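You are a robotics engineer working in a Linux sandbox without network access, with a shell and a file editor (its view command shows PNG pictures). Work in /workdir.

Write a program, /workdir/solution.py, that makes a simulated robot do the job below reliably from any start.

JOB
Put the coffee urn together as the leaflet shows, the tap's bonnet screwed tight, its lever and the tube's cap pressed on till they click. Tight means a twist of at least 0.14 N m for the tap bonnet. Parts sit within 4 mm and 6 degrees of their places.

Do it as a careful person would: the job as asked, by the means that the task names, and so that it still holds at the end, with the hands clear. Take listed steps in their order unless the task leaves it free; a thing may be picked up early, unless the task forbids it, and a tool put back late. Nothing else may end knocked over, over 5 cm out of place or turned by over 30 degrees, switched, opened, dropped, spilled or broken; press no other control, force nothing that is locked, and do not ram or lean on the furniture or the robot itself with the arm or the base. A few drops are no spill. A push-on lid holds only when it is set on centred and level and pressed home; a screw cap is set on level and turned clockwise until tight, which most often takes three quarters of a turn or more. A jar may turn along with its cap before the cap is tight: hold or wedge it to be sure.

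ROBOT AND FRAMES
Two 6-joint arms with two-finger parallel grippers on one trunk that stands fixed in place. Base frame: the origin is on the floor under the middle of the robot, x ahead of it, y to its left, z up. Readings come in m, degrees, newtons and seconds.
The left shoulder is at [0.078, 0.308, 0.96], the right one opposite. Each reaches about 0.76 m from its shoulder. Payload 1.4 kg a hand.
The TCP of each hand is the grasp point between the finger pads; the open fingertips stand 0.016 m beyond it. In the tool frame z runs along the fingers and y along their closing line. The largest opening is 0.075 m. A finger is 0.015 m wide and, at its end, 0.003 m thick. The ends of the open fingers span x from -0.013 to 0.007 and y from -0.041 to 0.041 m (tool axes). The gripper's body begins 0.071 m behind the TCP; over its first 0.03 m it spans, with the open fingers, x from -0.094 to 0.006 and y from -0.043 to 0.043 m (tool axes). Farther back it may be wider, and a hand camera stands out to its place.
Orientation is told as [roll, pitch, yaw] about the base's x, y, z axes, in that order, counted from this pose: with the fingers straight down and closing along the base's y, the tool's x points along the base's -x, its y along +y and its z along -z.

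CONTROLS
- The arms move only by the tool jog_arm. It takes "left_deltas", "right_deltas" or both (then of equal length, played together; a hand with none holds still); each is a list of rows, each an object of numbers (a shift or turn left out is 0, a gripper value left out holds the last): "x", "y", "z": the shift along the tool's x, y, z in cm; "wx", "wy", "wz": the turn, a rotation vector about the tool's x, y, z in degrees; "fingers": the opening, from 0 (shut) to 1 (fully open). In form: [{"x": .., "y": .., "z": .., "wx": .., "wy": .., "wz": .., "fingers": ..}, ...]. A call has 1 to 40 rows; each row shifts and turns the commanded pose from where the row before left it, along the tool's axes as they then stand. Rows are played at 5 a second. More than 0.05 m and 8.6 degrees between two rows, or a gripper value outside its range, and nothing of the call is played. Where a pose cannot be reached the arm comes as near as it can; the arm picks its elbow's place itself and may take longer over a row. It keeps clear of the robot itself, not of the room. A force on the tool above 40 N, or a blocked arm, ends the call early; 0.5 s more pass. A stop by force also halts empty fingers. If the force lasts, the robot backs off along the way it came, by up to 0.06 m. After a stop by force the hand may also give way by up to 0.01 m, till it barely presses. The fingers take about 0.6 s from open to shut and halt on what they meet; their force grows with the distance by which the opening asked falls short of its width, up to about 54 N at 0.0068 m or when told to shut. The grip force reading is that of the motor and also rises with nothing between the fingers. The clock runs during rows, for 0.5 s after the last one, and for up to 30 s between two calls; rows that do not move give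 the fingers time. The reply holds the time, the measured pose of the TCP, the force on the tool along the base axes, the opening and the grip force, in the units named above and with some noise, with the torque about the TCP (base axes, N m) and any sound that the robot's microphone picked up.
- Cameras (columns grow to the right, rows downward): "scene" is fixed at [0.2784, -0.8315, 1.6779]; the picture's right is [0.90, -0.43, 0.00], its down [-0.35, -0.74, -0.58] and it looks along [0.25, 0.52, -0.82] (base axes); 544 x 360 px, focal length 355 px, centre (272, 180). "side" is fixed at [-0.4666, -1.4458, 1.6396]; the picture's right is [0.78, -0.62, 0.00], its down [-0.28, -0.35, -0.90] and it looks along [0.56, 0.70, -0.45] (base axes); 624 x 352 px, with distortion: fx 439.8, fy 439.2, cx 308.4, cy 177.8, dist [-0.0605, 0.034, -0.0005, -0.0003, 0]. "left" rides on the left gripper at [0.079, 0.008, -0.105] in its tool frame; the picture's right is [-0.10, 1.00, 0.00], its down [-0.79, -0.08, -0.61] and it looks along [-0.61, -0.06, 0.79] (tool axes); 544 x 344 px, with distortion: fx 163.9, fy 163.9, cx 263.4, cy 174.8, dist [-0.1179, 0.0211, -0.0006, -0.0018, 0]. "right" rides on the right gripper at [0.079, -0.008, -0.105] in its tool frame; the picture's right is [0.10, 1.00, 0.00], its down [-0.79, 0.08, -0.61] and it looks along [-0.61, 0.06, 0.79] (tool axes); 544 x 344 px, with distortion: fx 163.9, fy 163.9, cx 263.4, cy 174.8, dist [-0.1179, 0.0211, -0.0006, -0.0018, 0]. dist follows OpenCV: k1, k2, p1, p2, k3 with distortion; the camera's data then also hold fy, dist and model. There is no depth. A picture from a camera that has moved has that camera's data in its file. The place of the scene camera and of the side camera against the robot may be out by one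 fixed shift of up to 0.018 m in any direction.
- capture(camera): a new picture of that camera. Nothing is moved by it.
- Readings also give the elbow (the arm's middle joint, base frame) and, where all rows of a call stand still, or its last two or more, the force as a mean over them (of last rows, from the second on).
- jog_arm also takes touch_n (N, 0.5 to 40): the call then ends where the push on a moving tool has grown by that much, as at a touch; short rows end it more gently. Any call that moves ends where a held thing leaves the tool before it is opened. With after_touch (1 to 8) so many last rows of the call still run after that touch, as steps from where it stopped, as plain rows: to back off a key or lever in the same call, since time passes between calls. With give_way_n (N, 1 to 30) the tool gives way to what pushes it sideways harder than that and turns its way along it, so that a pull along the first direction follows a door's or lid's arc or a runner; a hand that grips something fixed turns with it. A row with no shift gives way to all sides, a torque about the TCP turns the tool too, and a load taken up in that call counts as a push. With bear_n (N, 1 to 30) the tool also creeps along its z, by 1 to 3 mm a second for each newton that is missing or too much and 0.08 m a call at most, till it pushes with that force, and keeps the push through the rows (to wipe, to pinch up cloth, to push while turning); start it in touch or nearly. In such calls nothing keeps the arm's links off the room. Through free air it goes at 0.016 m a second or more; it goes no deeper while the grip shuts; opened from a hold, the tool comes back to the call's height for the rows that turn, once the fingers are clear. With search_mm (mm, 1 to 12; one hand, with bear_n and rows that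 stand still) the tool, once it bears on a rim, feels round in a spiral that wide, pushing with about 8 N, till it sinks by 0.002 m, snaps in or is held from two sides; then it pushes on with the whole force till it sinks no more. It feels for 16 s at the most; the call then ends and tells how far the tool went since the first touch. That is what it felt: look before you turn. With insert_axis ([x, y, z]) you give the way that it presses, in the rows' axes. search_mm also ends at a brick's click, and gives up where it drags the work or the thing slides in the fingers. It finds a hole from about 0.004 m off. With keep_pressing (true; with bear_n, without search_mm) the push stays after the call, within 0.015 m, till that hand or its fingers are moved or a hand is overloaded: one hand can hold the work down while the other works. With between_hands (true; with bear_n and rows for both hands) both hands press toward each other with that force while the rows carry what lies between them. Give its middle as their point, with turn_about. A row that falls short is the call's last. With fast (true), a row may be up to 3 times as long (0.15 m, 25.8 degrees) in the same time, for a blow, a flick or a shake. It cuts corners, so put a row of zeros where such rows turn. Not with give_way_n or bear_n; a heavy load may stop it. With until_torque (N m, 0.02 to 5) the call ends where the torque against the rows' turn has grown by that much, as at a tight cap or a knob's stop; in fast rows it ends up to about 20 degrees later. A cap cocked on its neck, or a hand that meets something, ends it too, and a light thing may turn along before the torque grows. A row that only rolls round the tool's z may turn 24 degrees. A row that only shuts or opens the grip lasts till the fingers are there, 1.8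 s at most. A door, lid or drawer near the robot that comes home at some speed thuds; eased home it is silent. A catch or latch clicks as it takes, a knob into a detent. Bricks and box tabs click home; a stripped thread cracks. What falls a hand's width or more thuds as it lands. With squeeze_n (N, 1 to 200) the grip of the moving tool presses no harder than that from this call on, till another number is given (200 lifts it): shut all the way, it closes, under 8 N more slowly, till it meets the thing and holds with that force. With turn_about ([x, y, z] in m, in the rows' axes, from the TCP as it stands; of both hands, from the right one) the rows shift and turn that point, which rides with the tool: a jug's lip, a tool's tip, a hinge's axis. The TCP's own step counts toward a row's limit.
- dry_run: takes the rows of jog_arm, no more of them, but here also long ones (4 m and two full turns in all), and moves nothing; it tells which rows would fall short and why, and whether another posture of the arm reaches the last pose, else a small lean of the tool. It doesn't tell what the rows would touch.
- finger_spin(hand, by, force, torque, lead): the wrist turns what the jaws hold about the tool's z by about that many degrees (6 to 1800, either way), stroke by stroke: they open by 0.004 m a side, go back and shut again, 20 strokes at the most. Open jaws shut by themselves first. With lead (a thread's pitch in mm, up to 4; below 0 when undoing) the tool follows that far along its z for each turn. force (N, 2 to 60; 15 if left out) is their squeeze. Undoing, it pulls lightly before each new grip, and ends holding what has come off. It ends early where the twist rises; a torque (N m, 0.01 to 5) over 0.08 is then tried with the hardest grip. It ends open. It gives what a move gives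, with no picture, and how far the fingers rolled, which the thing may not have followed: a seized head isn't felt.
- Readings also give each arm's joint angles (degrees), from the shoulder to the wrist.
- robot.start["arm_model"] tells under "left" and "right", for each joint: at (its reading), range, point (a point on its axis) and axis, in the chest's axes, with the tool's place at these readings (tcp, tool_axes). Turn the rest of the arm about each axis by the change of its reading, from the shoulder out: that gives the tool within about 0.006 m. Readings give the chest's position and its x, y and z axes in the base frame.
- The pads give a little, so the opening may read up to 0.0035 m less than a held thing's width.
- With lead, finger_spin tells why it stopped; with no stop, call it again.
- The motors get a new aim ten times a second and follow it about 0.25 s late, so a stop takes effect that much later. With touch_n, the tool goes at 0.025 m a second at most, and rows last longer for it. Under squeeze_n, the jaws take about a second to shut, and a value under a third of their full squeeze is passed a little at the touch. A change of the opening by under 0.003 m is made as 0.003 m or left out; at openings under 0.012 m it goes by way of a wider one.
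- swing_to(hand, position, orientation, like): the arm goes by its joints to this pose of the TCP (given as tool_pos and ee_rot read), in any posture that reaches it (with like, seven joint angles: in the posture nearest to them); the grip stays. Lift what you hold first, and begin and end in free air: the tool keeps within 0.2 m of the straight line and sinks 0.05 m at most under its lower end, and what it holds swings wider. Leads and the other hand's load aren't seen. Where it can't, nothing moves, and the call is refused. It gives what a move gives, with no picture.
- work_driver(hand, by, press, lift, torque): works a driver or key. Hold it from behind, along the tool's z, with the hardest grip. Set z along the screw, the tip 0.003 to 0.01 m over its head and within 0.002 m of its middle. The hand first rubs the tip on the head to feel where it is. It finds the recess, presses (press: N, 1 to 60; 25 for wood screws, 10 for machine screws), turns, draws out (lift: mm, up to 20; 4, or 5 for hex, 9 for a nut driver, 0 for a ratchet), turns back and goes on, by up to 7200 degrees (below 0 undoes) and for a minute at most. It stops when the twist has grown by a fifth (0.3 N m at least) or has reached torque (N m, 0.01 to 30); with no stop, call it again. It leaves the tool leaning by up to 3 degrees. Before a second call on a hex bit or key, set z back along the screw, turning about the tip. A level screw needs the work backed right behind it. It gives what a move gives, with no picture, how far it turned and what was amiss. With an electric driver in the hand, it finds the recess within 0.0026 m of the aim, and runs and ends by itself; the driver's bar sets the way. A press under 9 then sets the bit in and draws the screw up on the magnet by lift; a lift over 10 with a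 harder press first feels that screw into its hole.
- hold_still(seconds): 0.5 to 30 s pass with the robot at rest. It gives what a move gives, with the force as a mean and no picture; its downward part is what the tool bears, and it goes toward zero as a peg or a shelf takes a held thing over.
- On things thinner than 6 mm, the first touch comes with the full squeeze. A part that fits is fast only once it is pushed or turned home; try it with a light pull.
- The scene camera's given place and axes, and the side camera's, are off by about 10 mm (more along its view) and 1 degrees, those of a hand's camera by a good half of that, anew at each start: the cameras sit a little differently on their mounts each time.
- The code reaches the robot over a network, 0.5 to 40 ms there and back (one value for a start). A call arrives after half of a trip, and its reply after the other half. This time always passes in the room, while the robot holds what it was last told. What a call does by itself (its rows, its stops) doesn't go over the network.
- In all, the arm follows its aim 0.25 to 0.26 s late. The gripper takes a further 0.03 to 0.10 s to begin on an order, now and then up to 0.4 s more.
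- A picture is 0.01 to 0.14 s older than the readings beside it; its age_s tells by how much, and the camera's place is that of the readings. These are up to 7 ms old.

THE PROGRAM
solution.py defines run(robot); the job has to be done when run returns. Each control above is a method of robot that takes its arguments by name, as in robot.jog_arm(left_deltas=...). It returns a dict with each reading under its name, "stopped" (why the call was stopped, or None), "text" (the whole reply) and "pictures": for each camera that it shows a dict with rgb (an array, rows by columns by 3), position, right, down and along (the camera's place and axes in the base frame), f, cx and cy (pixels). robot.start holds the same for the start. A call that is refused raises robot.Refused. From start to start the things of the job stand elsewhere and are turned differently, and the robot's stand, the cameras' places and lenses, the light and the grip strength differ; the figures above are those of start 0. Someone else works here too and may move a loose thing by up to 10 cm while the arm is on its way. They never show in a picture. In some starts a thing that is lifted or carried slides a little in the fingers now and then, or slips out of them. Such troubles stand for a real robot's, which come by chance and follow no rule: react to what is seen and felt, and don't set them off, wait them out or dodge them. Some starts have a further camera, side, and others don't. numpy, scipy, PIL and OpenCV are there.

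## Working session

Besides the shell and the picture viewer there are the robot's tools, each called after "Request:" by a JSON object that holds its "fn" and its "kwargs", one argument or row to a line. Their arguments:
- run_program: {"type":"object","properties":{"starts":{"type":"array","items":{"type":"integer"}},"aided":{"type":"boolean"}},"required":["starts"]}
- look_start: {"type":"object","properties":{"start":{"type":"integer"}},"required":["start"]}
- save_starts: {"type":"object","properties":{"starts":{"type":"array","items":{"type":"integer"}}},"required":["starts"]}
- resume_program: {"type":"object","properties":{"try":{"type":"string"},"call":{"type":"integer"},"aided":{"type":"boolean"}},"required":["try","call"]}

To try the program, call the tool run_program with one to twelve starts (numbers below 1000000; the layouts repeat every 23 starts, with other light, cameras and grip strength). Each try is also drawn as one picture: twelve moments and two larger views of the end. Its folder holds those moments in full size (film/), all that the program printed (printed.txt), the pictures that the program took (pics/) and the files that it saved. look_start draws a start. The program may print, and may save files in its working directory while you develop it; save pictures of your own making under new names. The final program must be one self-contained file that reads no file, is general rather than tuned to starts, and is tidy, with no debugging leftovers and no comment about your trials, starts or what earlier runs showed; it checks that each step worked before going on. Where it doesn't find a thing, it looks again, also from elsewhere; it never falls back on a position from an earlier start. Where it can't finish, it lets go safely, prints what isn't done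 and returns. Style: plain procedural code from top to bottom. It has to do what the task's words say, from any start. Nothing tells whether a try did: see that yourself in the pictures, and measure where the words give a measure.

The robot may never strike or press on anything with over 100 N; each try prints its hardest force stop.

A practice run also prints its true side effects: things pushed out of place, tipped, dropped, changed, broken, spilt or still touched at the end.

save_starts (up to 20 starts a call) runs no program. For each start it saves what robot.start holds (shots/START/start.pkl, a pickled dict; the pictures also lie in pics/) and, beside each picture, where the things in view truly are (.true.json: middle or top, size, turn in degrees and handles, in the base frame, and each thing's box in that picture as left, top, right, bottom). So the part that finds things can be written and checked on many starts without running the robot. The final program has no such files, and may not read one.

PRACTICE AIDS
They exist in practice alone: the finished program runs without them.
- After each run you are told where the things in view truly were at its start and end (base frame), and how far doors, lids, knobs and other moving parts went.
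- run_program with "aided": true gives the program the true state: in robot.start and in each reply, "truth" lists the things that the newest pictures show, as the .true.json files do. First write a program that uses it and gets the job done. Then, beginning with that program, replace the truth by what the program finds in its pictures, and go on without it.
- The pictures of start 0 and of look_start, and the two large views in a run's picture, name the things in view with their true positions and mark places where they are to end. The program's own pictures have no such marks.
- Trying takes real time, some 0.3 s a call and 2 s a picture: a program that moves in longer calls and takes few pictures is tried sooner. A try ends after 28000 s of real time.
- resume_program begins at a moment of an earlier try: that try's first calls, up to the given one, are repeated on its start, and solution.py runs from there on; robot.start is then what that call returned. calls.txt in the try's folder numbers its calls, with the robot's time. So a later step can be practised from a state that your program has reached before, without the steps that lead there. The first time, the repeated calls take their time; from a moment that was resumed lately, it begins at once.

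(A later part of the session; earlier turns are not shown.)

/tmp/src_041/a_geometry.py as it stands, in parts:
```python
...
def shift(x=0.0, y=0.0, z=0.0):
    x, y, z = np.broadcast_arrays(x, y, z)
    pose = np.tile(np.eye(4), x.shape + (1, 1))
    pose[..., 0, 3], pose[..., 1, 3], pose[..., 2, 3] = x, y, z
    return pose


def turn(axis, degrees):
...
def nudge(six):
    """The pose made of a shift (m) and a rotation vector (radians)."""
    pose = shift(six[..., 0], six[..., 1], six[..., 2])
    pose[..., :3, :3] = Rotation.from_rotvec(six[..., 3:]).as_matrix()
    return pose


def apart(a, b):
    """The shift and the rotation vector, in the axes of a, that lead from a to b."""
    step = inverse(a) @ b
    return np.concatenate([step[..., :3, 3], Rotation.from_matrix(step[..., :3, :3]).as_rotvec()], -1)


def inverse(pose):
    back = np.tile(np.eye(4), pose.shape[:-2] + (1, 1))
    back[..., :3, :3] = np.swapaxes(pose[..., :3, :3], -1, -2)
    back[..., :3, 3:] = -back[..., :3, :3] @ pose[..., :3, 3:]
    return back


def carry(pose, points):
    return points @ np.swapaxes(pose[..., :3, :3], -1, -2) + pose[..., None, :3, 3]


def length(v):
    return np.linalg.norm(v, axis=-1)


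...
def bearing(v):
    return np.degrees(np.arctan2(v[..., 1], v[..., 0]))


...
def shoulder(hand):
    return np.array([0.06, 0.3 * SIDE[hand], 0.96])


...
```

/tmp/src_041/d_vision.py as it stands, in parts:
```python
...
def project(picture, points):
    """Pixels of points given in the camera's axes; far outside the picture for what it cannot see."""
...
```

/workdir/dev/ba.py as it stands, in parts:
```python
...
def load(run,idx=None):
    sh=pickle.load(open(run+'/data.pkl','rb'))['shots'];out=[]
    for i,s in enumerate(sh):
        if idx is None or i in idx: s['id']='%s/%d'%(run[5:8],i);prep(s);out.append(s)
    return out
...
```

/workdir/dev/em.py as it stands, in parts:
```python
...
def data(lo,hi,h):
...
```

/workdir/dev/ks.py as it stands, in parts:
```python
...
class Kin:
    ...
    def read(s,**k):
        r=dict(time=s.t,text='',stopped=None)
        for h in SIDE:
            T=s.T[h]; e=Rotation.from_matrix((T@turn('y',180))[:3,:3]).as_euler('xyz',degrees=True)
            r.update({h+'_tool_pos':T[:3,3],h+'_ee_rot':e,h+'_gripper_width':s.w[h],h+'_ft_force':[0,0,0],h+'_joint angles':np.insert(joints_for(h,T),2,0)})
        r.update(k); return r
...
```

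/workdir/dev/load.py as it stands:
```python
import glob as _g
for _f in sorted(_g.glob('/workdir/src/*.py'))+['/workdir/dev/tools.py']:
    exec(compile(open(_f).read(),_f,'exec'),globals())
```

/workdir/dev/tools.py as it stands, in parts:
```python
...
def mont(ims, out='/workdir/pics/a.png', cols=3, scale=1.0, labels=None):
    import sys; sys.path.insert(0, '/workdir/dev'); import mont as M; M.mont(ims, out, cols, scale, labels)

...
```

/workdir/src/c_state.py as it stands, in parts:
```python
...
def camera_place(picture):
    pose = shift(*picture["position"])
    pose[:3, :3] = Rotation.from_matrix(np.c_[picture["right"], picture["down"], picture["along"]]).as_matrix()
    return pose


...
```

View /workdir/pics/a.png

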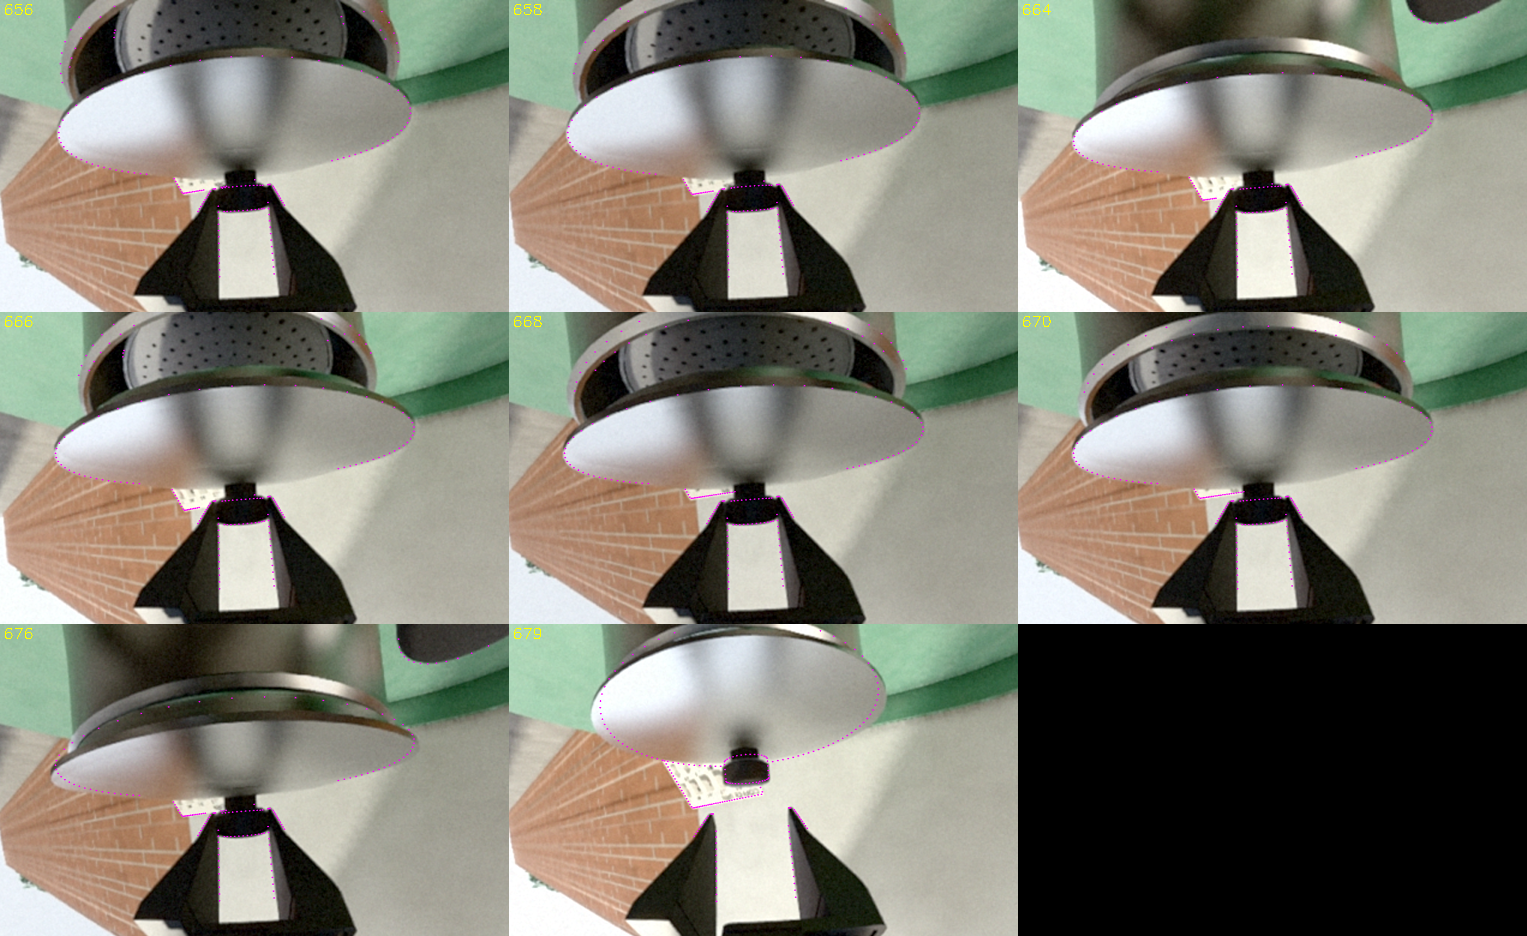

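```bash
cd /workdir; cat dev/lg.py | cut -c1-300; cat > dev/lows.py <<'E'
# lateral error after each guarded slide: python3 dev/lows.py RUNGLOB
import sys,glob,pickle,numpy as np
exec(open('/workdir/src/a_geometry.py').read())
def T(r,h):
    a,b,c=r[h+'_ee_rot'];return shift(*r[h+'_tool_pos'])@turn('z',c)@turn('y',b)@turn('x',a)@turn('y',180)
for run in sorted(glob.glob('/workdir/runs/'+sys.argv[1]+'*')):
    try: L=pickle.load(open(run+'/data.pkl','rb'))['log']
    except Exception: continue
    out=[]
    for k,(n,c,a,r) in enumerate(L):
        if c=='jog_arm' and 'touch_n' in a and 'touch_n' not in L[k-1][2]:
            h='left' if 'left_deltas' in a else 'right'
            p=[x[3] for x in L[:k] if 'left_tool_pos' in x[3]][-1];G=T(p,h)
            for row in a[h+'_deltas']:
                v=np.array([row.get(x,0) for x in('x','y','z','wx','wy','wz')]);G=G@nudge(np.r_[v[:3]/100,np.radians(v[3:])])
            E=T(r,h);d=1000*turn('z',90-bearing(G[:,1]))[:3,:3]@(E-G)[:3,3]
            out.append('w%.0f p%.0f r%.0f %s(%.1f %.1f %.0f|%.1f)'%(1000*r[h+'_gripper_width'],np.degrees(np.arccos(-G[2,2])),100*length(G[:2,3]-shoulder(h)[:2]),'!' if r['stopped'] else '',*d,np.degrees(apart(G,E)[4])))
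    print(run[14:],'; '.join(out))
E
python3 dev/lows.py 044 | cut -c1-1100
```

```text
# python3 dev/lg.py RUN a:b [hand]
import pickle,sys,glob,numpy as np
np.set_printoptions(precision=4,suppress=True,linewidth=200)
run=glob.glob('/workdir/runs/'+sys.argv[1]+'*')[0]; d=pickle.load(open(run+'/data.pkl','rb')); a,b=map(int,sys.argv[2].split(':'))
base=len(open(run+'/calls.txt').read().strip().split('\n'))-len(d['log'])
for n,c,k,r in d['log']:
    if a<=n+base<b and c!='capture':
        h='left' if 'left_deltas' in k else 'right'; rows=k.get(h+'_deltas',[]); tot=np.array([[x.get(q,0) for q in ('x','y','z','wx','wy','wz')] for x in rows]).sum(0) if rows else 0
        print(n+base,h[0],len(rows),np.round(tot,1),{x:y for x,y in k.items() if 'deltas' not in x and x!='insert_axis'},[x['fingers'] for x in rows if 'fingers' in x][:1],'p',np.array(r[h+'_tool_pos']),'F',r[h+'_ft_force'],'w',r[h+'_gripper_width'],r[h+'_gripper_force'],(r['stopped'] or '')[:90],[l
044_start10 w8 p34 r54 (0.5 -0.1 0|0.0); w15 p34 r54 (0.1 0.1 2|-0.2); w41 p43 r54 (1.9 -0.4 2|-0.4); w20 p49 r53 !(3.1 0.2 7|-1.1); w20 p49 r53 (0.6 1.0 1|-0.3); w11 p53 r45 (-0.2 1.9 -1|-0.1); w11 p53 r45 (-0.7 -0.4 -0|-0.2); w11 p53 r45 (0.6 0.3 2|-0.2); w11 p53 r45 (-0.0 -0.1 -0|-0.2); w28 p34 r46 !(0.6 1.2 2|-0.0); w9 p45 r57 (0.1 0.9 -1|0.0); w17 p51 r57 !(-2.4 -0.1 44|0.8); w17 p50 r57 !(-3.4 -0.5 44|0.6); w17 p50 r57 (1.5 0.5 -0|-0.4); w31 p45 r57 !(-0.4 -0.8 10|0.1)
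044_start11 w41 p30 r44 !(-0.2 -0.6 2|-0.3); w7 p31 r45 (1.6 0.0 1|-0.2); w15 p32 r45 (0.9 -0.6 1|-0.2); w41 p30 r39 !(2.1 0.0 10|-0.3); w20 p55 r45 (2.1 0.1 5|-0.6); w20 p54 r45 (2.0 -0.4 1|-0.4); w11 p50 r38 (1.8 1.1 1|0.0); w11 p50 r38 (0.1 -2.0 0|-0.1); w11 p50 r38 (0.3 0.2 0|-0.1); w11 p50 r38 (-0.2 0.7 -0|-0.4)
044_start12 w9 p80 r59 (0.1 -1.5 -0|-0.2); w8 p29 r50 (0.8 0.2 2|0.1); w15 p35 r50 (-0.9 -0.8 2|-0.1); w42 p29 r50 !(2.3 -0.7 10|-0.5); w42 p30 r50 (2.9 -0.5 3|-0.8); w20 p52 r50 (0.7 1.3 0|-0.2); w11 p59 r50 !(0.4 -0.8 42|-0.5); w11 p60 r50 (-0.5 0.0 1|0.4); w11 p60 r50 (-1.3 -0.3 -1|-0.2); w11 p60 r50 (0.4 -0.1 -1|0.1); w29 p35 r50 (0.8 0.5 1|-0.3); w9 p46 r57 (1.0 0.1 3|-0.2); w17 p54 r57 (1.6 1.9 1|0.1); w17 p54 r57 (1.6 -1.2 3|-0.2); w30 p47 r57 !(-0.7 0.6 10|0.2); w35 p56 r56 !(-0.1 0.6 1|-0.1)
044_start22 w8 p27 r49 (1.7 0.1 -1|0.1); w15 p27 r48 !(4.8 -1.5 17|-1.2); w15 p27 r48 (0.1 0.2 1|-0.4); w41 p26 r40 (1.2 1.4 1|0.1); w20 p49 r48 !(3.2 -0.9 6|-1.2); w20 p49 r48 (1.7 -0.1 1|-0.7); w11 p50 r45 (0.6 0.2 -1|-0.0); w11 p50 r45 (0.5 -1.4 -0|0.0); w11 p50 r45 (0.4 0.9 1|-0.2); w11 p50 r45 (-0.0 0.0 1|-0.3); w29 p31 r45 (-0.4 0.7 1|0.1); w9 p36 r55 (0.7 0.2 -1|0.0); w17 p47 r55 (0.1 -0.2 3|-0.4); w17 p47 r55 (0.8 -1.0 -0|0.0)
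044_start4 w29 p17 r44 (-0.9 0.5 2|0.2); w7 p28 r41 (1.1 -0.1 0|-0.5); w15 p29 r41 (0.3 1.7 -0|0.2); w42 p28 r41 !(1.3 -0.0 1|-0.4); w20 p51 r41 !(2.9 0.0 5|-0.7); w11 p49 r36 (-0.8 0.6 -1|-0.2); w11 p49 r36 (0.1 -0.4 2|0.0); w11 p49 r36 (0.5 0.8 -1|0.1); w11 p49 r36 (0.9 -0.7 0|0.1); w29 p46 r58 (1.0 0.5 1|-0.3); w9 p51 r61 !(-0.3 -0.5 12|0.2); w17 p53 r48 (-0.1 -1.1 1|0.1); w17 p54 r48 (-0.5 1.0 0|-0.1); w31 p52 r61 !(-1.6 -0.8 11|0.1); w35 p39 r48 !(-2.8 -1.4 5|0.6); w35 p39 r49 !(-1.2 -0.1 9|0.6); w35 p38 r49 !(2.3 -0.6 7|-1.5); w35 p39 r49 !(3.6 -1.3 8|-1.3); w35 p39 r49 !(2.1 -1.4 9|-0.8); w35 p40 r49 !(4.8 -0.3 9|-1.7); w35 p42 r49 !(1.8 -1.2 8|-0.8); w35 p42 r49 !(4.3 -0.9 8|-0.8); w35 p43 r49 !(3.9 -1.3 8|-1.4); w35 p44 r49 !(4.3 -0.6 8|-1.7); w35 p45 r49 !(1.8 -0.3 9|-0.5); w35 p46 r49 !(5.9 -1.5 8|-1.8); w35 p47 r48 !(-4.3 0.1 4|0.6); w35 p46 r49 !(3.8 0.1 8|-0.8); w35 p46 r49 (4.2 -0.6 8|-1.7); w35 p48 r49 !(5.4 -1.4 8|-2.1); w35 p49 r49 !(4.5 -0.2 9|-1.4); w35 p50 r49 (4.1 -0.5 8|-1.6); w35 p50 r48 !(-2.4 0.2 4|0.8)
044_start6 w41 p41 r39 (0.5 0.0 2|-0.2); w8 p27 r51 (0.7 -0.2 3|-0.2); w16 p33 r51 (0.8 -0.6 -0|-0.1); w42 p45 r51 !(6.2 -0.8 12|-1.6); w42 p44 r51 (3.2 -1.6 3|-0.6); w20 p51 r51 (-0.5 0.7 4|0.0); w11 p51 r43 (0.6 0.2 -0|-0.1); w11 p51 r43 (0.1 -0.2 1|0.1); w11 p51 r43 (0.7 1.0 -0|-0.0); w11 p51 r43 (0.9 0.6 0|0.0); w29 p34 r43 (0.4 1.7 -2|0.5); w9 p40 r55 (1.2 -1.0 0|0.2); w17 p45 r55 !(-1.9 -0.1 42|0.9); w17 p45 r55 (1.1 -1.4 2|-0.2); w31 p40 r55 (-0.4 1.4 -1|-0.1); w35 p53 r58 !(-4.8 2.0 7|1.8); w35 p56 r58 !(-3.9 1.4 6|1.3)
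044_start7 w8 p32 r45 (0.6 0.8 1|-0.3); w16 p37 r45 (0.7 -0.3 1|-0.2); w42 p32 r45 !(0.8 0.3 2|-0.4); w20 p53 r45 (-0.4 -0.4 -0|0.1); w11 p62 r46 (-0.2 0.2 -1|0.1); w11 p62 r46 (0.1 -0.9 0|0.2); w11 p62 r46 (-0.0 0.5 -1|0.2); w11 p62 r46 (1.0 0.4 1|-0.1); w11 p62 r46 (-0.4 -0.3 1|-0.1); w11 p62 r46 (0.8 0.8 4|-1.0); w11 p61 r46 (1.9 1.6 6|-1.3); w28 p33 r46 (0.4 0.5 1|0.1); w9 p43 r56 (-0.5 0.3 -1|-0.3); w17 p49 r56 (1.9 0.1 1|-0.2); w17 p49 r56 (0.2 -0.2 0|-0.2); w30 p44 r56 (0.1 -0.1 0|-0.2); w35 p51 r56 !(-4.5 0.8 7|1.8); w35 p50 r56 !(-3.9 -0.6 3|1.0); w35 p49 r56 !(-1.0 -1.2 8|-0.2); w35 p48 r56 !(-3.7 0.4 9|1.3)
044_start8 w8 p32 r40 (0.9 0.1 3|-0.3); w16 p32 r39 !(3.4 1.4 16|-0.8); w16 p32 r39 (1.7 0.3 2|0.0); w42 p32 r39 !(2.2 -0.0 10|-0.5); w20 p31 r40 (-0.3 0.4 2|-0.1); w11 p57 r47 (-0.6 -0.6 -1|-0.2); w11 p57 r47 (0.1 0.2 1|-0.0); w11 p57 r47 (0.7 0.5 1|0.0); w11 p57 r47 (0.8 -0.5 2|-0.5); w29 p49 r45 (-0.8 -0.2 -1|-0.0); w9 p49 r58 (0.7 0.8 1|-0.1); w17 p59 r57 (-0.2 -0.1 -0|0.1); w17 p59 r57 (1.4 -0.9 1|-0.2); w30 p50 r57 (0.7 -0.1 2|0.2); w35 p48 r54 (1.0 1.2 1|-0.2)
```

```bash
cd /workdir; for d in runs/044*; do echo "== ${d##*/}"; grep -E 'urn~|TAKEN|aligned' $d/notes.txt | sed -E 's/.* TAKEN (left|right) pitch [0-9]+ [a-z]+ ([a-z]+).*/\n\2:/; s/.* aligned .* up ([0-9]+) est ([-0-9.]+) ([-0-9.]+) true ([-0-9.]+) ([-0-9.]+).*/[\4,\5]/; s/.*urn~([0-9.]+) ([0-9.\/]+).*/~\1>\2/' | tr '\n' ' ' | cut -c1-900; echo; done; cat src/d_vision.py | sed -n 1,250p
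```

```text
== 044_start10
 plunger: ~0.73>0.82/189/3 [-0.2,1.1] ~0.78>0.78/195/3  spring: [-0.8,0.6]  bonnet: ~0.67>0.81/200/1 [-1.4,0.1]  lever: [2.1,-2.3] [-2.7,-0.8]  tube: [0.4,-1.0] [0.8,1.0] [-0.2,1.1] [0.8,1.0]  cap: ~0.63>0.75/230/1 [2.8,-1.5]  stem: ~0.76>0.81/162/1 [-0.1,1.0]  basket: [-0.2,-1.0] ~0.57>0.72/95/1 [-0.2,-1.0] [-0.1,0.0] ~0.65>0.76/42/2  plate: [0.9,0.0] ~0.83>0.85/147/1 

== 044_start11
 bonnet:  plunger: [-1.3,-0.0]  spring: ~0.83>0.89/181/1 [-2.1,-0.8]  bonnet: [-2.0,-2.2]  lever: [-1.1,-1.7] [-3.4,2.1] ~0.71>0.74/235/1  tube: [-1.5,-0.2] [1.1,0.9] [-0.2,0.4] [-1.2,0.8]  cap: 

== 044_start12
 stem:  plunger: [-2.1,0.1]  spring: ~0.87>0.93/113/1 [-0.6,-0.8]  bonnet: [-1.4,0.3] ~0.66>0.71/143/1 [-3.6,0.1] ~0.78>0.92/109/3  lever: [-0.2,1.0]  tube: [2.5,-0.1] [1.5,0.3] [-0.4,0.9] [-0.4,0.9]  cap: [1.9,-0.6]  stem: [-1.1,0.1]  basket: [-1.8,-0.7] [-0.5,0.9]  plate: [2.9,2.0] ~0.66>0.74/92/5 ~0.78>0.84/173/1  lid: [-1.5,0.6] 

== 044_start22
 plunger: [0.5,0.9] ~0.75>0.88/190/1  spring: [0.6,-0.8] [-1.4,0.2] ~0.82>0.86/212/1  bonnet: [-1.4,-0.3]  lever: [-0.8,-0.6] [-3.0,-0.9]  tube: ~0.83>0.95/105/1 [-2.1,1.3] [-1.2,1.0] [-1.2,1.1] [-1.2,1.1]  cap: ~0.61>0.76/212/1 [1.0,-0.2]  stem: [0.3,-0.0]  basket: [0.3,-0.0] [-0.5,-1.9] ~0.80>0.86/138/1  plate: ~0.85>0.91/117/0 

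== 044_start4
 cap: ~0.48>0.63/150/4  plunger: ~0.64>0.69/173/1 [-2.5,1.2]  spring: ~0.71>0.75/156/1 [0.0,1.0]  bonnet: ~0.61>0.86/143/1 [-2.0,-0.3]  lever: ~0.60>0.69/267/1 [0.5,0.9]  tube: [-0.3,-0.2] [-0.0,-1.1] [0.9,-0.8] [-0.0,-1.1]  cap: [-1.5,-1.3]  stem: [-1.9,-2.2]  basket: [-0.0,0.1] ~0.42>0.69/94/5 [-0.7,-0.7] ~0.56>0.64/98/3 ~0.55>0.62/130/1  plate: ~0.63>0.69/191/3 [-0.7,0.7]  lid: ~0.69>0.80/15/1 [2.3,-3.3] ~0.73>0.96/28/7 [8.3,-8.1] ~0.79>0.84/19/0 [9.6,-8.7] ~0.61>0.75/24/2 ~0.67>0.82/11/1 [12.5,-10.2] [13.2,-15.5] [10.4,-14.7] [7.0,-18.0] [5.8,-17.2] [9.0,-17.7] [6.5,-15.1] [7.3,-20.0] [5.2,-19.3] ~0.71>0.69/13/3 [4.0,-1.4] ~0.56>0.96/50/11 ~0.71>0.83/12/1 [8.2,-11.5] ~0.50>0.62/16/0 ~0.43>0.59/17/1 [16.1,-12.8] [14.8,-10.0] [14.3,-13.8] [11.0,-15.5] ~0.75>0.86/14/1 [3.8,-1.7] 

== 044_start6
 bonnet:  plunger: [-1.1,0.8] ~0.77>0.81/181/1  spring: [1.4,-0.3] ~0.72>0.79/177/0  bonnet: ~0.71>0.82/153/1 [-1.3,-1.6] ~0.78>0.83/117/0 ~0.77>0.81/154/1 [-3.0,1.1]  lever: [-1.0,-1.0] ~0.76>0.82/238/1  tube: [-0.1,-2.5] [0.6,-0.6] [0.6,-0.6] [0.3,-1.5]  cap: [0.3,-2.2]  stem: ~0.76>0.78/143/2 [0.3,-0.8]  basket: [-0.1,-1.6] [0.2,-3.0]  plate:  plate: ~0.81>0.87/110/1 [1.2,-1.2] ~0.73>0.77/124/1  lid: [-0.6,0.3] [-2.8,0.2] 

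== 044_start7
 plunger: [-0.5,0.2]  spring: [-0.8,0.7]  bonnet: ~0.74>0.79/173/1 [-1.4,-0.1]  lever: ~0.69>0.76/218/0 [-0.5,0.9]  tube: [2.5,-1.5] [0.6,-0.8] [1.9,-0.2] [1.0,0.1] ~0.64>0.77/135/3 [-1.3,-0.1] [-0.3,-0.5] [1.0,0.1]  cap: [-0.3,-0.9]  stem: [1.6,1.1]  basket: [-1.3,-1.9] [0.1,-1.5]  plate: [2.8,-0.8]  lid: ~0.57>0.76/17/2 ~0.52>0.84/19/1 [5.8,-0.6] [4.4,-0.2] [6.8,-2.2] ~0.77>0.95/21/2 ~0.75>0.81/16/1 [6.2,0.8] ~0.77>0.86/21/1 

== 044_start8
 plunger: ~0.72>0.80/157/0 [-2.0,-0.0]  spring: [0.7,-0.7] [-2.1,0.8]  bonnet: ~0.65>0.82/154/1 [-2.8,0.2]  lever: [-0.2,1.4]  tube: [0.5,-1.7] [-0.9,-1.9] [-0.3,-1.1] [-0.3,-1.1] ~0.71>0.78/221/1 ~0.73>0.78/241/1  cap: [1.4,-0.1] ~0.57>0.69/146/1  stem: ~0.74>0.82/148/0 [0.4,-1.6]  basket: [-0.9,-0.6] [-0.9,-0.6]  plate: [0.2,-0.2]  lid: ~0.76>0.84/58/0 [-0.1,-1.3] 



# ---------------------------------------------------------------- edges in pictures

def project(picture, points):
    """Pixels of points given in the camera's axes; far outside the picture for what it cannot see."""
    depth = np.maximum(points[..., 2], 1e-3)
    x, y = points[..., 0] / depth, points[..., 1] / depth
    k1, k2, p1, p2, k3 = map(float, picture.get("dist", np.zeros(5)))
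    r = np.minimum(x * x + y * y, 9)
    scale = 1 + r * (k1 + r * (k2 + r * k3))
    u = (x * scale + 2 * p1 * x * y + p2 * (r + 2 * x * x)) * picture["f"] + (picture["cx"] - 0.5)
    v = (y * scale + 2 * p2 * x * y + p1 * (r + 2 * y * y)) * picture.get("fy", picture["f"]) + (picture["cy"] - 0.5)
    return np.clip(np.stack([u, v], -1), -9000, 9000)


def colours(image, pixels):
    flat = pixels.reshape(-1, 2).astype(np.float32)
    grid = np.resize(flat, (len(flat) // 1000 + 1, min(len(flat), 1000) or 1, 2))
    values = cv2.remap(image, grid, None, cv2.INTER_LINEAR)
    return values.reshape((-1,) + image.shape[2:])[:len(flat)].reshape(pixels.shape[:-1] + image.shape[2:])


def edge_samples(solids, spacing):
    """Points on the edges of solids. Each has a place, a direction and the normals of the two faces that meet there.
    A point on a round side has the axis as its place, and a radius: it goes round with the eye."""
    rows, (ex, ey, ez) = [], np.eye(3)

    def add(solid, cue, place, along, first, second, outward, rule, radius=0.0):
        place = np.atleast_2d(place)
        vectors = [np.broadcast_to(v, place.shape) @ solid["at"][:3, :3].T for v in (along, first, second, outward)]
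        rows.append([carry(solid["at"], place)] + vectors + [np.full(len(place), v) for v in (cue, rule, radius)])

    def spread(half):
        count = int(np.clip(2 * half / spacing, 2, 40))
        return ((np.arange(count) + 0.5) / count * 2 - 1)[:, None] * half

    def ring(r):
        around = np.linspace(0, 2 * np.pi, int(np.clip(2 * np.pi * r / spacing, 10, 90)), endpoint=False)[:, None]
        return np.cos(around) * ex + np.sin(around) * ey

    for solid in solids:
        hx, hy, hz, radius, bore = solid["size"]
        for kind, cue in solid["edges"].items():
            rule, end = {"lip": "always", "hole": "always", "collar": "facing"}.get(kind, "contour"), -ez if kind == "bottom" else ez
            if radius < 1 and kind == "sides":
                for side in (-1, 1):
                    add(solid, cue, spread(hz) * ez, ez, ex, ex, 0 * ez, "always", side * radius)
            elif radius < 1 and kind == "bead":
                for side in (-1, 1):
                    add(solid, cue, (radius - hz) * ring(radius), np.cross(ez, ring(radius)), ex, ex, 0 * ez, "always", side * hz)
            elif radius < 1 and kind == "band":
                for side in (-1, 1):
                    out = ring(2 * radius)
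                    add(solid, cue, radius * out + side * hz * ez, np.cross(ez, out), out, out, side * ez, "facing")
            elif radius < 1:
                r = bore if kind == "hole" else radius
                out = ring(r)
                add(solid, cue, r * out + hz * end, np.cross(ez, out), out, end, {"always": out, "facing": ez}.get(rule, out + end), rule)
            else:
                for out, along, a, b in ((ex, ey, hx, hy), (ey, -ex, hy, hx), (-ex, -ey, hx, hy), (-ey, ex, hy, hx)):
                    if kind == "sides":
                        add(solid, cue, a * out + b * along + spread(hz) * ez, ez, out, along, out + along, rule)
                    else:
                        add(solid, cue, a * out + spread(b) * along + hz * end, along, out, end, out + end * (rule == "contour"), rule)
    return dict(zip(("place", "along", "first", "second", "outward", "cue", "rule", "radius"), map(np.concatenate, zip(*rows))))


def finger_edges(width):
    """The inner and outer edges of the fingertips and their ends, in the tool's axes."""
    lines = [((-6, 0, 10), (-34, 0, -29), (-1, -1, 0), 12), ((5, 4, 13), (6, 7.9, -10), (1, 1, 0), 10), ((4.8, 0.8, 16), (4.8, 2.2, 16), (0, 0, 1), 3)]
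    rows = []
    for a, b, outward, count in lines:
        for side in (-1, 1):
            place = (np.linspace(a, b, count) + [0, 500 * width, 0]) * [1, side, 1] / 1000
            along, out = np.tile(unit(place[-1] - place[0]), (count, 1)), np.tile(np.multiply(outward, [1.0, side, 1]), (count, 1))
            rows.append([place, along, out, out, out] + [np.full(count, v) for v in (DARK, "always", 0.0)])
    return dict(zip(("place", "along", "first", "second", "outward", "cue", "rule", "radius"), map(np.concatenate, zip(*rows))))


def outline(samples, poses):
    """The edge points of a thing at these poses in the camera's axes: their places in the thing's axes, the outward
    direction square to the edge and the line of sight, and whether the edge shows."""
    sight = inverse(poses)[..., None, :3, 3].astype(np.float32) - samples["place"].astype(np.float32)
    along, radius = samples["along"].astype(np.float32), samples["radius"][:, None].astype(np.float32)
    toward = sight - (sight * along).sum(-1, keepdims=True) * along
    cosine = np.minimum(np.abs(radius) / (length(toward)[..., None] + 1e-9), 1)
    toward = unit(toward)
    square = np.cross(along, toward)
    out = cosine * toward + np.sign(radius) * np.sqrt(1 - cosine ** 2) * square
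    first, second = (sight * samples["first"]).sum(-1) > 0, (sight * samples["second"]).sum(-1) > 0
    shows = np.where(samples["rule"] == "contour", first != second, (samples["rule"] == "always") | first)
    outward = square * np.sign((square * (out + samples["outward"].astype(np.float32))).sum(-1, keepdims=True))
    return samples["place"].astype(np.float32) + np.abs(radius) * out, outward, shows


def contrast(step, level, cue):
    """How well a step in colour across an edge agrees with the cue."""
    return np.where(cue == ANY, length(step) / 2.5, (step * CUES[cue]).sum(-1)) / (level + 30)


def edge_scores(picture, samples, poses, reach):
    """For each pose and edge point, -0.5 to 1 for how well an edge within reach (pixels) agrees; whether it is in the
    clear part of the picture; and whether it faces the camera."""
    places, outward, faces = outline(samples, poses)
    poses = poses.astype(np.float32)
    points = carry(poses, places)
    across = outward @ np.swapaxes(poses[..., :3, :3], -1, -2) * (length(points)[..., None] * np.float32(reach / picture["f"]))
    pixels = project(picture, points - across), project(picture, points + across)
    inner, outer = (colours(picture["soft" if np.mean(reach) > 2 else "fine"], p) for p in pixels)
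    shows = faces & (colours(picture["clear"], pixels[0]) > 250) & (colours(picture["clear"], pixels[1]) > 250)
    return np.clip(contrast(outer - inner, (inner + outer).mean(-1) / 2, samples["cue"]) / 0.22, -0.5, 1), shows, faces


def hidden(solids, eye, points):
    """Which points lie behind one of the solids, seen from the eye."""
    back, size = solids
    start = carry(back, eye[None])
    way = carry(back, points) - start
    way = np.where(np.abs(way) < 1e-9, 1e-9, way)
    a, b = (-size[:, None, :3] - start) / way, (size[:, None, :3] - start) / way
    near, far = np.maximum(np.minimum(a, b).max(-1), 0), np.minimum(np.maximum(a, b).min(-1), 1 - 0.003 / length(way))
    square, middle = (way[..., :2] ** 2).sum(-1), -(way[..., :2] * start[..., :2]).sum(-1)
    middle /= square
    miss = (start[..., :2] ** 2).sum(-1) - square * middle ** 2
    outer, inner = (np.sqrt(np.maximum(np.maximum(size[:, k, None], 0) ** 2 - miss, 0) / square) for k in (3, 4))
    near, far = np.maximum(near, middle - outer), np.minimum(far, middle + outer)
    return ((near < far) & ((near < middle - inner) | (far > middle + inner))).any(0)


def unhidden(picture, name, samples, pose):
    """Which edge points no thing or arm hides, for a pose of the thing in the camera's axes."""
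    if name in SIDE:
        return np.ones(len(samples["cue"]), bool)
    places, outward, _ = outline(samples, pose)
    points, camera = carry(pose, places + 0.0005 * outward), pose_of(picture["camera"])
    others = {other: pose_of(other) for other in SHAPES if sure(other) and other != name}
    arms = [solid for hand in SIDE if ON[picture["camera"]] != hand for solid in arm_solids(hand, angles(hand))]
    return ~hidden(solids_of({**others, name: camera @ pose}, arms), camera[:3, 3], carry(camera, points))


def blank(picture, clear, corners, grow):
    """Blank out what lies between these points, given in the camera's axes."""
    points = np.concatenate([np.linspace(a, corners, 4).reshape(-1, 3) for a in corners[::len(corners) // 12 + 1]] + [corners])
    points = points[points[:, 2] > 0.3 * length(points)]
    if len(points):
        hull = cv2.convexHull(np.round(project(picture, points)).astype(np.int32))
        cv2.fillConvexPoly(clear, hull, 0)
        cv2.polylines(clear, [hull], True, 0, 2 * grow)


def mask_the_hand(picture):
    """Blank out the picture's border and the camera's own gripper."""
    picture["clear"] = np.pad(np.full(np.subtract(picture["rgb"].shape[:2], 6), 255, np.uint8), 3)
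    if ON[picture["camera"]] in SIDE:
        finger = np.array([(5, 0, 16), (-4, 0, 16), (5, 3, 16), (6, 16, -32), (6, 24, -50), (6, 24, -76), (-62, 0, -58), (6, 0, -70)])
        finger = finger + [0, 500 * picture["width"], 0]
        body = [(x, y, z) for x in (-94, 6) for y in (-46, 46) for z in (-60, -105)] + [(-15, y, -135) for y in (-30, 30)]
        for corners in (finger, finger * [1, -1, 1], np.array(body)):
            blank(picture, picture["clear"], carry(inverse(POSE[picture["camera"]]), corners / 1000), 2)


def prepare(camera, picture):
    """A picture, with all that is needed to read it now or later."""
    image = picture["rgb"].astype(np.float32)
    picture = dict(picture, camera=f"{camera} camera", angles={hand: angles(hand) for hand in SIDE}, width=opening(camera) if camera in SIDE else 0,
                   fine=cv2.GaussianBlur(image, (0, 0), 0.6), soft=cv2.GaussianBlur(image, (0, 0), 1.4))
    mask_the_hand(picture)
    return picture


def photograph(camera):
    return prepare(camera, call("capture", camera=camera)["pictures"][camera])


def motion_in_picture(picture, pose, places):
    """The pixels of points on a thing, and how they move with small shifts and turns of the thing."""
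    pixels = project(picture, carry(pose @ nudge(np.r_[np.zeros((1, 6)), 1e-5 * np.eye(6)]), places.astype(float)))
    return pixels[0], np.moveaxis(pixels[1:] - pixels[0], 0, -1) / 1e-5


def nearest_edges(picture, pixels, normals, cue, reach):
    """How far along each normal the edge lies (pixels), and its strength."""
    steps = np.arange(-reach - 1.5, reach + 1.6, 0.5)
    line = pixels[:, None] + steps[:, None] * normals[:, None]
    profile = sum(colours(picture["fine"], line + k * normals[:, None, ::-1] * [-1, 1]) for k in (-0.8, 0, 0.8)) / 3
    strength = contrast(profile[:, 2:] - profile[:, :-2], profile.mean((1, 2))[:, None], cue[:, None])
    peak = (strength[:, 1:-1] >= strength[:, 2:]) & (strength[:, 1:-1] > strength[:, :-2])
    merit = peak * np.clip(strength[:, 1:-1], 0, 0.25) ** 0.7 * np.exp(-0.5 * (steps[2:-2] / (0.8 * reach)) ** 2)
    best = merit.argmax(1)
    before, at, after = (strength[np.arange(len(best)), best + k] for k in range(3))
    found = merit.max(1) > 0
    return found * (steps[2:-2][best] + 0.25 * (before - after) / np.minimum(before - 2 * at + after, -1e-9)), found * at


def fit(picture, name, expected, covariance, solids=None):
    """Fit the edges of a thing (or of a hand's fingers) to a picture, near its expected pose in the camera's axes.
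    Gives the measured pose, its weight, the share of the edge points that agree and their number; None if too little shows."""
    if name in SIDE:
        samples = finger_edges(picture["width"])
        picture = dict(picture, clear=np.full_like(picture["clear"], 255))
    else:
        solids = solids or SHAPES[name]
        gap = min(length(carry(expected, np.array([s["at"][:3, 3] for s in solids]))))
        samples = edge_samples(solids, 2.5 * max(gap, 0.1) / picture["f"])
    prior = np.linalg.inv(covariance + doubt(0.01, 0.01, 0.001, 0.001))

    def showing(pose):
        keep = edge_scores(picture, samples, pose, 1)[1]
        keep = keep & unhidden(picture, name, samples, pose) if keep.any() else keep
        return {key: value[keep] for key, value in samples.items()}

    best, cloud, part = np.zeros(6), covariance, showing(expected)
    for round_ in range(6):
        if len(part["cue"]) < 8:
            return None
        motion = motion_in_picture(picture, expected @ nudge(best), outline(part, expected)[0])[1]
        spread = np.sqrt(np.einsum("nij,jk,nik->n", motion, cloud, motion).mean())
        if spread < 1.0:
            break
        few = {key: value[::len(value) // 70 + 1] for key, value in part.items()}
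        guesses = np.r_[[best], RANDOM.multivariate_normal(best, cloud * 1.5, int(np.clip(200 * spread, 300, 2500)), check_valid="ignore")]
        scores, shows, _ = edge_scores(picture, few, expected @ nudge(guesses), np.clip(spread / 2.5, 1.3, 4))
        order = np.argsort(-(scores * shows).mean(1) + 0.006 * np.einsum("ki,ij,kj->k", guesses, prior, guesses))
        elite = guesses[order[:15]]
        best, cloud = elite[0], 0.35 * (elite - elite[0]).T @ (elite - elite[0]) / 15 + 0.06 * cloud
        part = showing(expected @ nudge(best)) if round_ < 2 else part

    for reach in (3.5, 2.5, 2):
        pose = expected @ nudge(best)
        part = showing(pose)
        if len(part["cue"]) < 8:
            return None
        places, outward, _ = outline(part, pose)
        pixels, motion = motion_in_picture(picture, pose, places)
        normals = unit(np.einsum("nij,nj->ni", motion[..., :3], part["along"]))[:, ::-1] * [-1, 1]
        normals *= np.sign(np.einsum("ni,nij,nj->n", normals, motion[..., :3], outward))[:, None]
        offset, strength = nearest_edges(picture, pixels, normals, part["cue"], reach)
        # The seventh unknown lets all edges lie a little too far out or in, as blur makes them.
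        slope = np.c_[np.einsum("ni,nij->nj", normals, motion), np.ones(len(offset))]
        step, pull = np.zeros(7), np.diag([0.0] * 6 + [1 / 0.35 ** 2])
        for _ in range(4):
            weights = np.clip((strength - 0.025) / 0.08, 0, 1) / (1 + ((offset - slope @ step) / (reach / 3)) ** 2) / (0.25 + len(offset) / 100)
            normal = (slope.T * weights) @ slope + pull
            step = np.linalg.solve(normal + np.pad(prior, (0, 1)), (slope.T * weights) @ offset - np.r_[prior @ best, 0])
        best = apart(expected, pose @ nudge(step[:6]))
    weight = normal[:6, :6] - np.outer(normal[6, :6], normal[6, :6]) / normal[6, 6]
    loose = np.linalg.solve(normal + np.pad(prior, (0, 1)) * 1e-3, (slope.T * weights) @ (offset - slope @ step))
    agree = (np.abs(offset - slope @ step) < 1.0) & (strength > 0.035)
    return dict(pose=expected @ nudge(best), ahead=loose[:6], weight=weight, share=agree.mean(), count=len(agree), surprise=best @ prior @ best)
```

```bash
cd /workdir; for d in runs/044*; do echo "== ${d##*/}"; awk '/TAKEN.*pump stem/{f=1} f' $d/notes.txt | grep -E ' look |TAKEN|aligned|LET GO' | sed -E 's/.* TAKEN (left|right) pitch ([0-9]+) [a-z]+ ([a-z]+).*/@\3 p\2:/; s/.* aligned .* up ([0-9]+) est ([-0-9.]+) ([-0-9.]+) true ([-0-9.]+) ([-0-9.]+).*/[\2,\3|\4,\5]/; s/.* LET GO.*/#/; s/.* look .*urn(~[0-9.]+)? ([0-9.\/]+).*/\1 \2/; s/.* look .*/-/' | tr '\n' ' ' | sed -E 's/#[^@]*//g; s/@/\n/g; s/ +/ /g' | cut -c1-230; done | grep -v '^$'
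```

```text
== 044_start10
stem p45: 0.84/164/1 0.82/167/3 ~0.76 0.81/162/1 [-0.2,-0.6|-0.1,1.0] 0.65/82/4 
basket p50: 1.00/11/0 0.70/63/1 0.67/72/6 0.64/83/1 [-0.1,0.1|-0.2,-1.0] 0.83/104/5 0.73/79/2 0.59/83/1 ~0.57 0.72/95/1 [-2.0,0.6|-0.2,-1.0] 0.90/124/3 [0.6,0.3|-0.1,0.0] ~0.65 0.76/42/2 
plate p45: 0.90/140/3 0.85/154/2 0.82/160/3 0.81/165/3 [-0.7,-0.4|0.9,0.0] 0.87/144/3 
== 044_start11
== 044_start12
stem p80: - 
plunger p30: 0.83/305/3 0.83/118/2 0.83/117/2 0.83/115/1 [-0.9,-0.4|-2.1,0.1] 0.95/111/1 
spring p35: 0.77/298/1 0.90/116/2 0.94/116/1 ~0.87 0.93/113/1 [0.0,0.4|-0.6,-0.8] 0.95/109/1 
bonnet p30: 0.81/245/1 0.69/183/2 0.73/173/0 0.74/170/0 [-0.1,-0.5|-1.4,0.3] ~0.66 0.71/143/1 0.70/183/3 0.73/179/4 0.74/179/1 [-1.7,0.2|-3.6,0.1] 0.80/137/2 
lever p52: 0.79/210/1 0.82/188/3 0.84/194/1 0.86/196/3 [-0.7,-0.4|-0.2,1.0] 0.84/237/1 
tube p57: 0.86/188/1 0.99/72/4 0.96/76/1 0.95/78/1 [0.2,-0.3|2.5,-0.1] 0.86/159/2 [-0.1,0.3|1.5,0.3] 0.80/173/1 [-0.7,0.2|-0.4,0.9] 0.80/162/1 [-0.8,0.2|-0.4,0.9] 0.71/103/2 
cap p35: 0.85/236/1 0.77/201/2 0.74/179/2 0.69/163/2 [-0.4,0.1|1.9,-0.6] 0.62/165/1 
stem p45: 0.78/171/5 0.81/165/5 0.84/159/2 [-1.3,0.0|-1.1,0.1] 0.65/78/6 
basket p50: - - 0.77/57/1 0.79/72/4 0.83/76/4 [-1.0,-1.0|-1.8,-0.7] 0.71/103/3 [-0.1,0.6|-0.5,0.9] 0.49/70/2 
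plate p45: 0.94/143/2 0.77/137/3 0.82/175/4 0.84/175/1 [0.1,0.3|2.9,2.0] ~0.66 0.74/92/5 
lid p57: 0.87/30/2 0.74/27/5 0.93/29/1 0.97/29/4 [-0.4,0.3|-1.5,0.6] - 
== 044_start22
stem p40: 0.68/177/4 0.76/164/3 0.76/164/4 [-0.7,-0.5|0.3,-0.0] 0.77/158/1 
basket p50: 0.95/22/1 0.64/56/7 0.71/76/4 0.70/77/5 [-0.1,0.1|0.3,-0.0] 0.74/155/6 [0.7,-1.6|-0.5,-1.9] 0.70/57/5 
plate p45: ~0.85 0.91/117/0 
== 044_start4
stem p50: 0.50/191/3 0.58/221/8 0.59/221/5 [-1.0,-0.2|-1.9,-2.2] 0.36/177/4 
basket p55: 0.96/23/3 0.81/77/2 0.78/111/1 0.78/116/1 [0.1,0.3|-0.0,0.1] ~0.42 0.69/94/5 [-1.4,-0.9|-0.7,-0.7] ~0.56 0.64/98/3 
plate p50: 0.70/188/2 ~0.63 0.69/191/3 0.64/193/2 0.64/214/0 [-1.4,0.5|-0.7,0.7] 0.39/182/1 
lid p40: - - 0.92/13/2 ~0.69 0.80/15/1 0.76/17/1 [-1.0,-1.0|2.3,-3.3] ~0.73 0.96/28/7 0.80/10/0 1.00/15/0 0.94/17/0 [-1.1,-0.0|8.3,-8.1] 0.96/27/1 1.00/16/0 ~0.79 0.84/19/0 0.70/20/0 [0.7,-1.1|9.6,-8.7] ~0.61 0.75/24/2 ~0.67 0.82/
== 044_start6
stem p40: 0.76/119/3 ~0.76 0.78/143/2 0.75/151/1 [-1.0,0.0|0.3,-0.8] 0.62/184/2 
basket p45: 0.84/38/0 0.74/68/1 0.75/76/3 0.79/78/2 [-0.2,-0.1|-0.1,-1.6] 0.73/137/1 [0.5,-1.9|0.2,-3.0] 0.49/156/6 
plate p40: 
plate p40: 0.85/122/1 ~0.81 0.87/110/1 0.80/116/4 0.73/119/3 [-0.5,-0.8|1.2,-1.2] 0.75/166/5 
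lid p55: - - 0.80/20/1 0.78/23/3 0.87/23/1 [0.2,-0.3|-0.6,0.3] - 0.48/21/8 0.58/26/1 0.81/26/12 [-1.9,-0.1|-2.8,0.2] - 
== 044_start7
stem p45: 0.82/142/4 0.82/137/4 0.87/138/1 [0.3,-0.0|1.6,1.1] 0.49/67/1 
basket p50: 0.79/39/1 0.85/127/2 0.88/129/3 0.82/125/3 [-0.7,-0.4|-1.3,-1.9] 0.92/131/2 [1.5,-0.9|0.1,-1.5] 0.70/56/3 
plate p45: 0.90/162/1 0.85/117/2 0.80/142/1 0.90/136/3 [0.1,-0.3|2.8,-0.8] 0.85/120/1 
lid p50: - - 0.87/15/2 ~0.57 0.76/17/2 ~0.52 0.84/19/1 [0.2,-0.2|5.8,-0.6] 0.86/22/3 0.92/13/0 0.83/18/0 0.80/20/2 [-1.5,-0.3|4.4,-0.2] 0.87/23/1 1.00/11/0 0.64/22/3 0.68/22/4 [1.5,0.5|6.8,-2.2] ~0.77 0.95/21/2 1.00/13/0 ~0.75 0.8
== 044_start8
stem p45: ~0.74 0.82/148/0 0.74/174/6 0.70/164/1 [-0.0,-0.3|0.4,-1.6] 0.32/113/6 
basket p55: 0.82/56/1 0.76/62/5 0.79/82/1 0.64/86/2 [-0.8,-0.7|-0.9,-0.6] 0.44/134/1 [-0.1,-0.4|-0.9,-0.6] 0.74/115/2 
plate p45: 0.84/159/2 0.81/143/4 0.72/165/3 0.74/166/1 [-1.3,0.2|0.2,-0.2] 0.55/164/1 
lid p45: - - 0.77/61/2 0.79/63/4 ~0.76 0.84/58/0 [-0.7,0.7|-0.1,-1.3] 0.91/65/0 
```

```bash
cd /workdir; cat > dev/shots.py <<'E'
# python3 dev/shots.py RUN "a:b" name half cols scale : crops round a thing's true place
import sys,glob,pickle
exec(open('/workdir/dev/load.py').read())
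run=glob.glob('/workdir/runs/'+sys.argv[1]+'*')[0];d=pickle.load(open(run+'/data.pkl','rb'))
base=len(open(run+'/calls.txt').read().strip().split('\n'))-len(d['log'])
want=set(eval('np.r_[%s]'%sys.argv[2]).tolist());name=eval(sys.argv[3]);h=int(sys.argv[4]);ims=[];L=[]
for s in d['shots']:
    if s['n']+base in want:
        u=project(s,carry(inverse(camera_place(s)),np.array([s['truth'][name]['centre']])))[0].astype(int)
        if not(0<u[0]<s['rgb'].shape[1] and 0<u[1]<s['rgb'].shape[0]): continue
        im=np.pad(((s['rgb']/255.)**.75*255).astype(np.uint8),((h,h),(h,h),(0,0)))[u[1]:u[1]+2*h,u[0]:u[0]+2*h]
        ims.append(im if s['cam']=='scene' else im[::-1,::-1].copy());L.append('%d %s'%(s['n']+base,s['cam']))
mont(ims,'/workdir/pics/a.png',int(sys.argv[5]),float(sys.argv[6]),L)
E
python3 dev/shots.py 044_start22 "416:438" SPREADER 65 5 2.2
```

```text
(no output)
```

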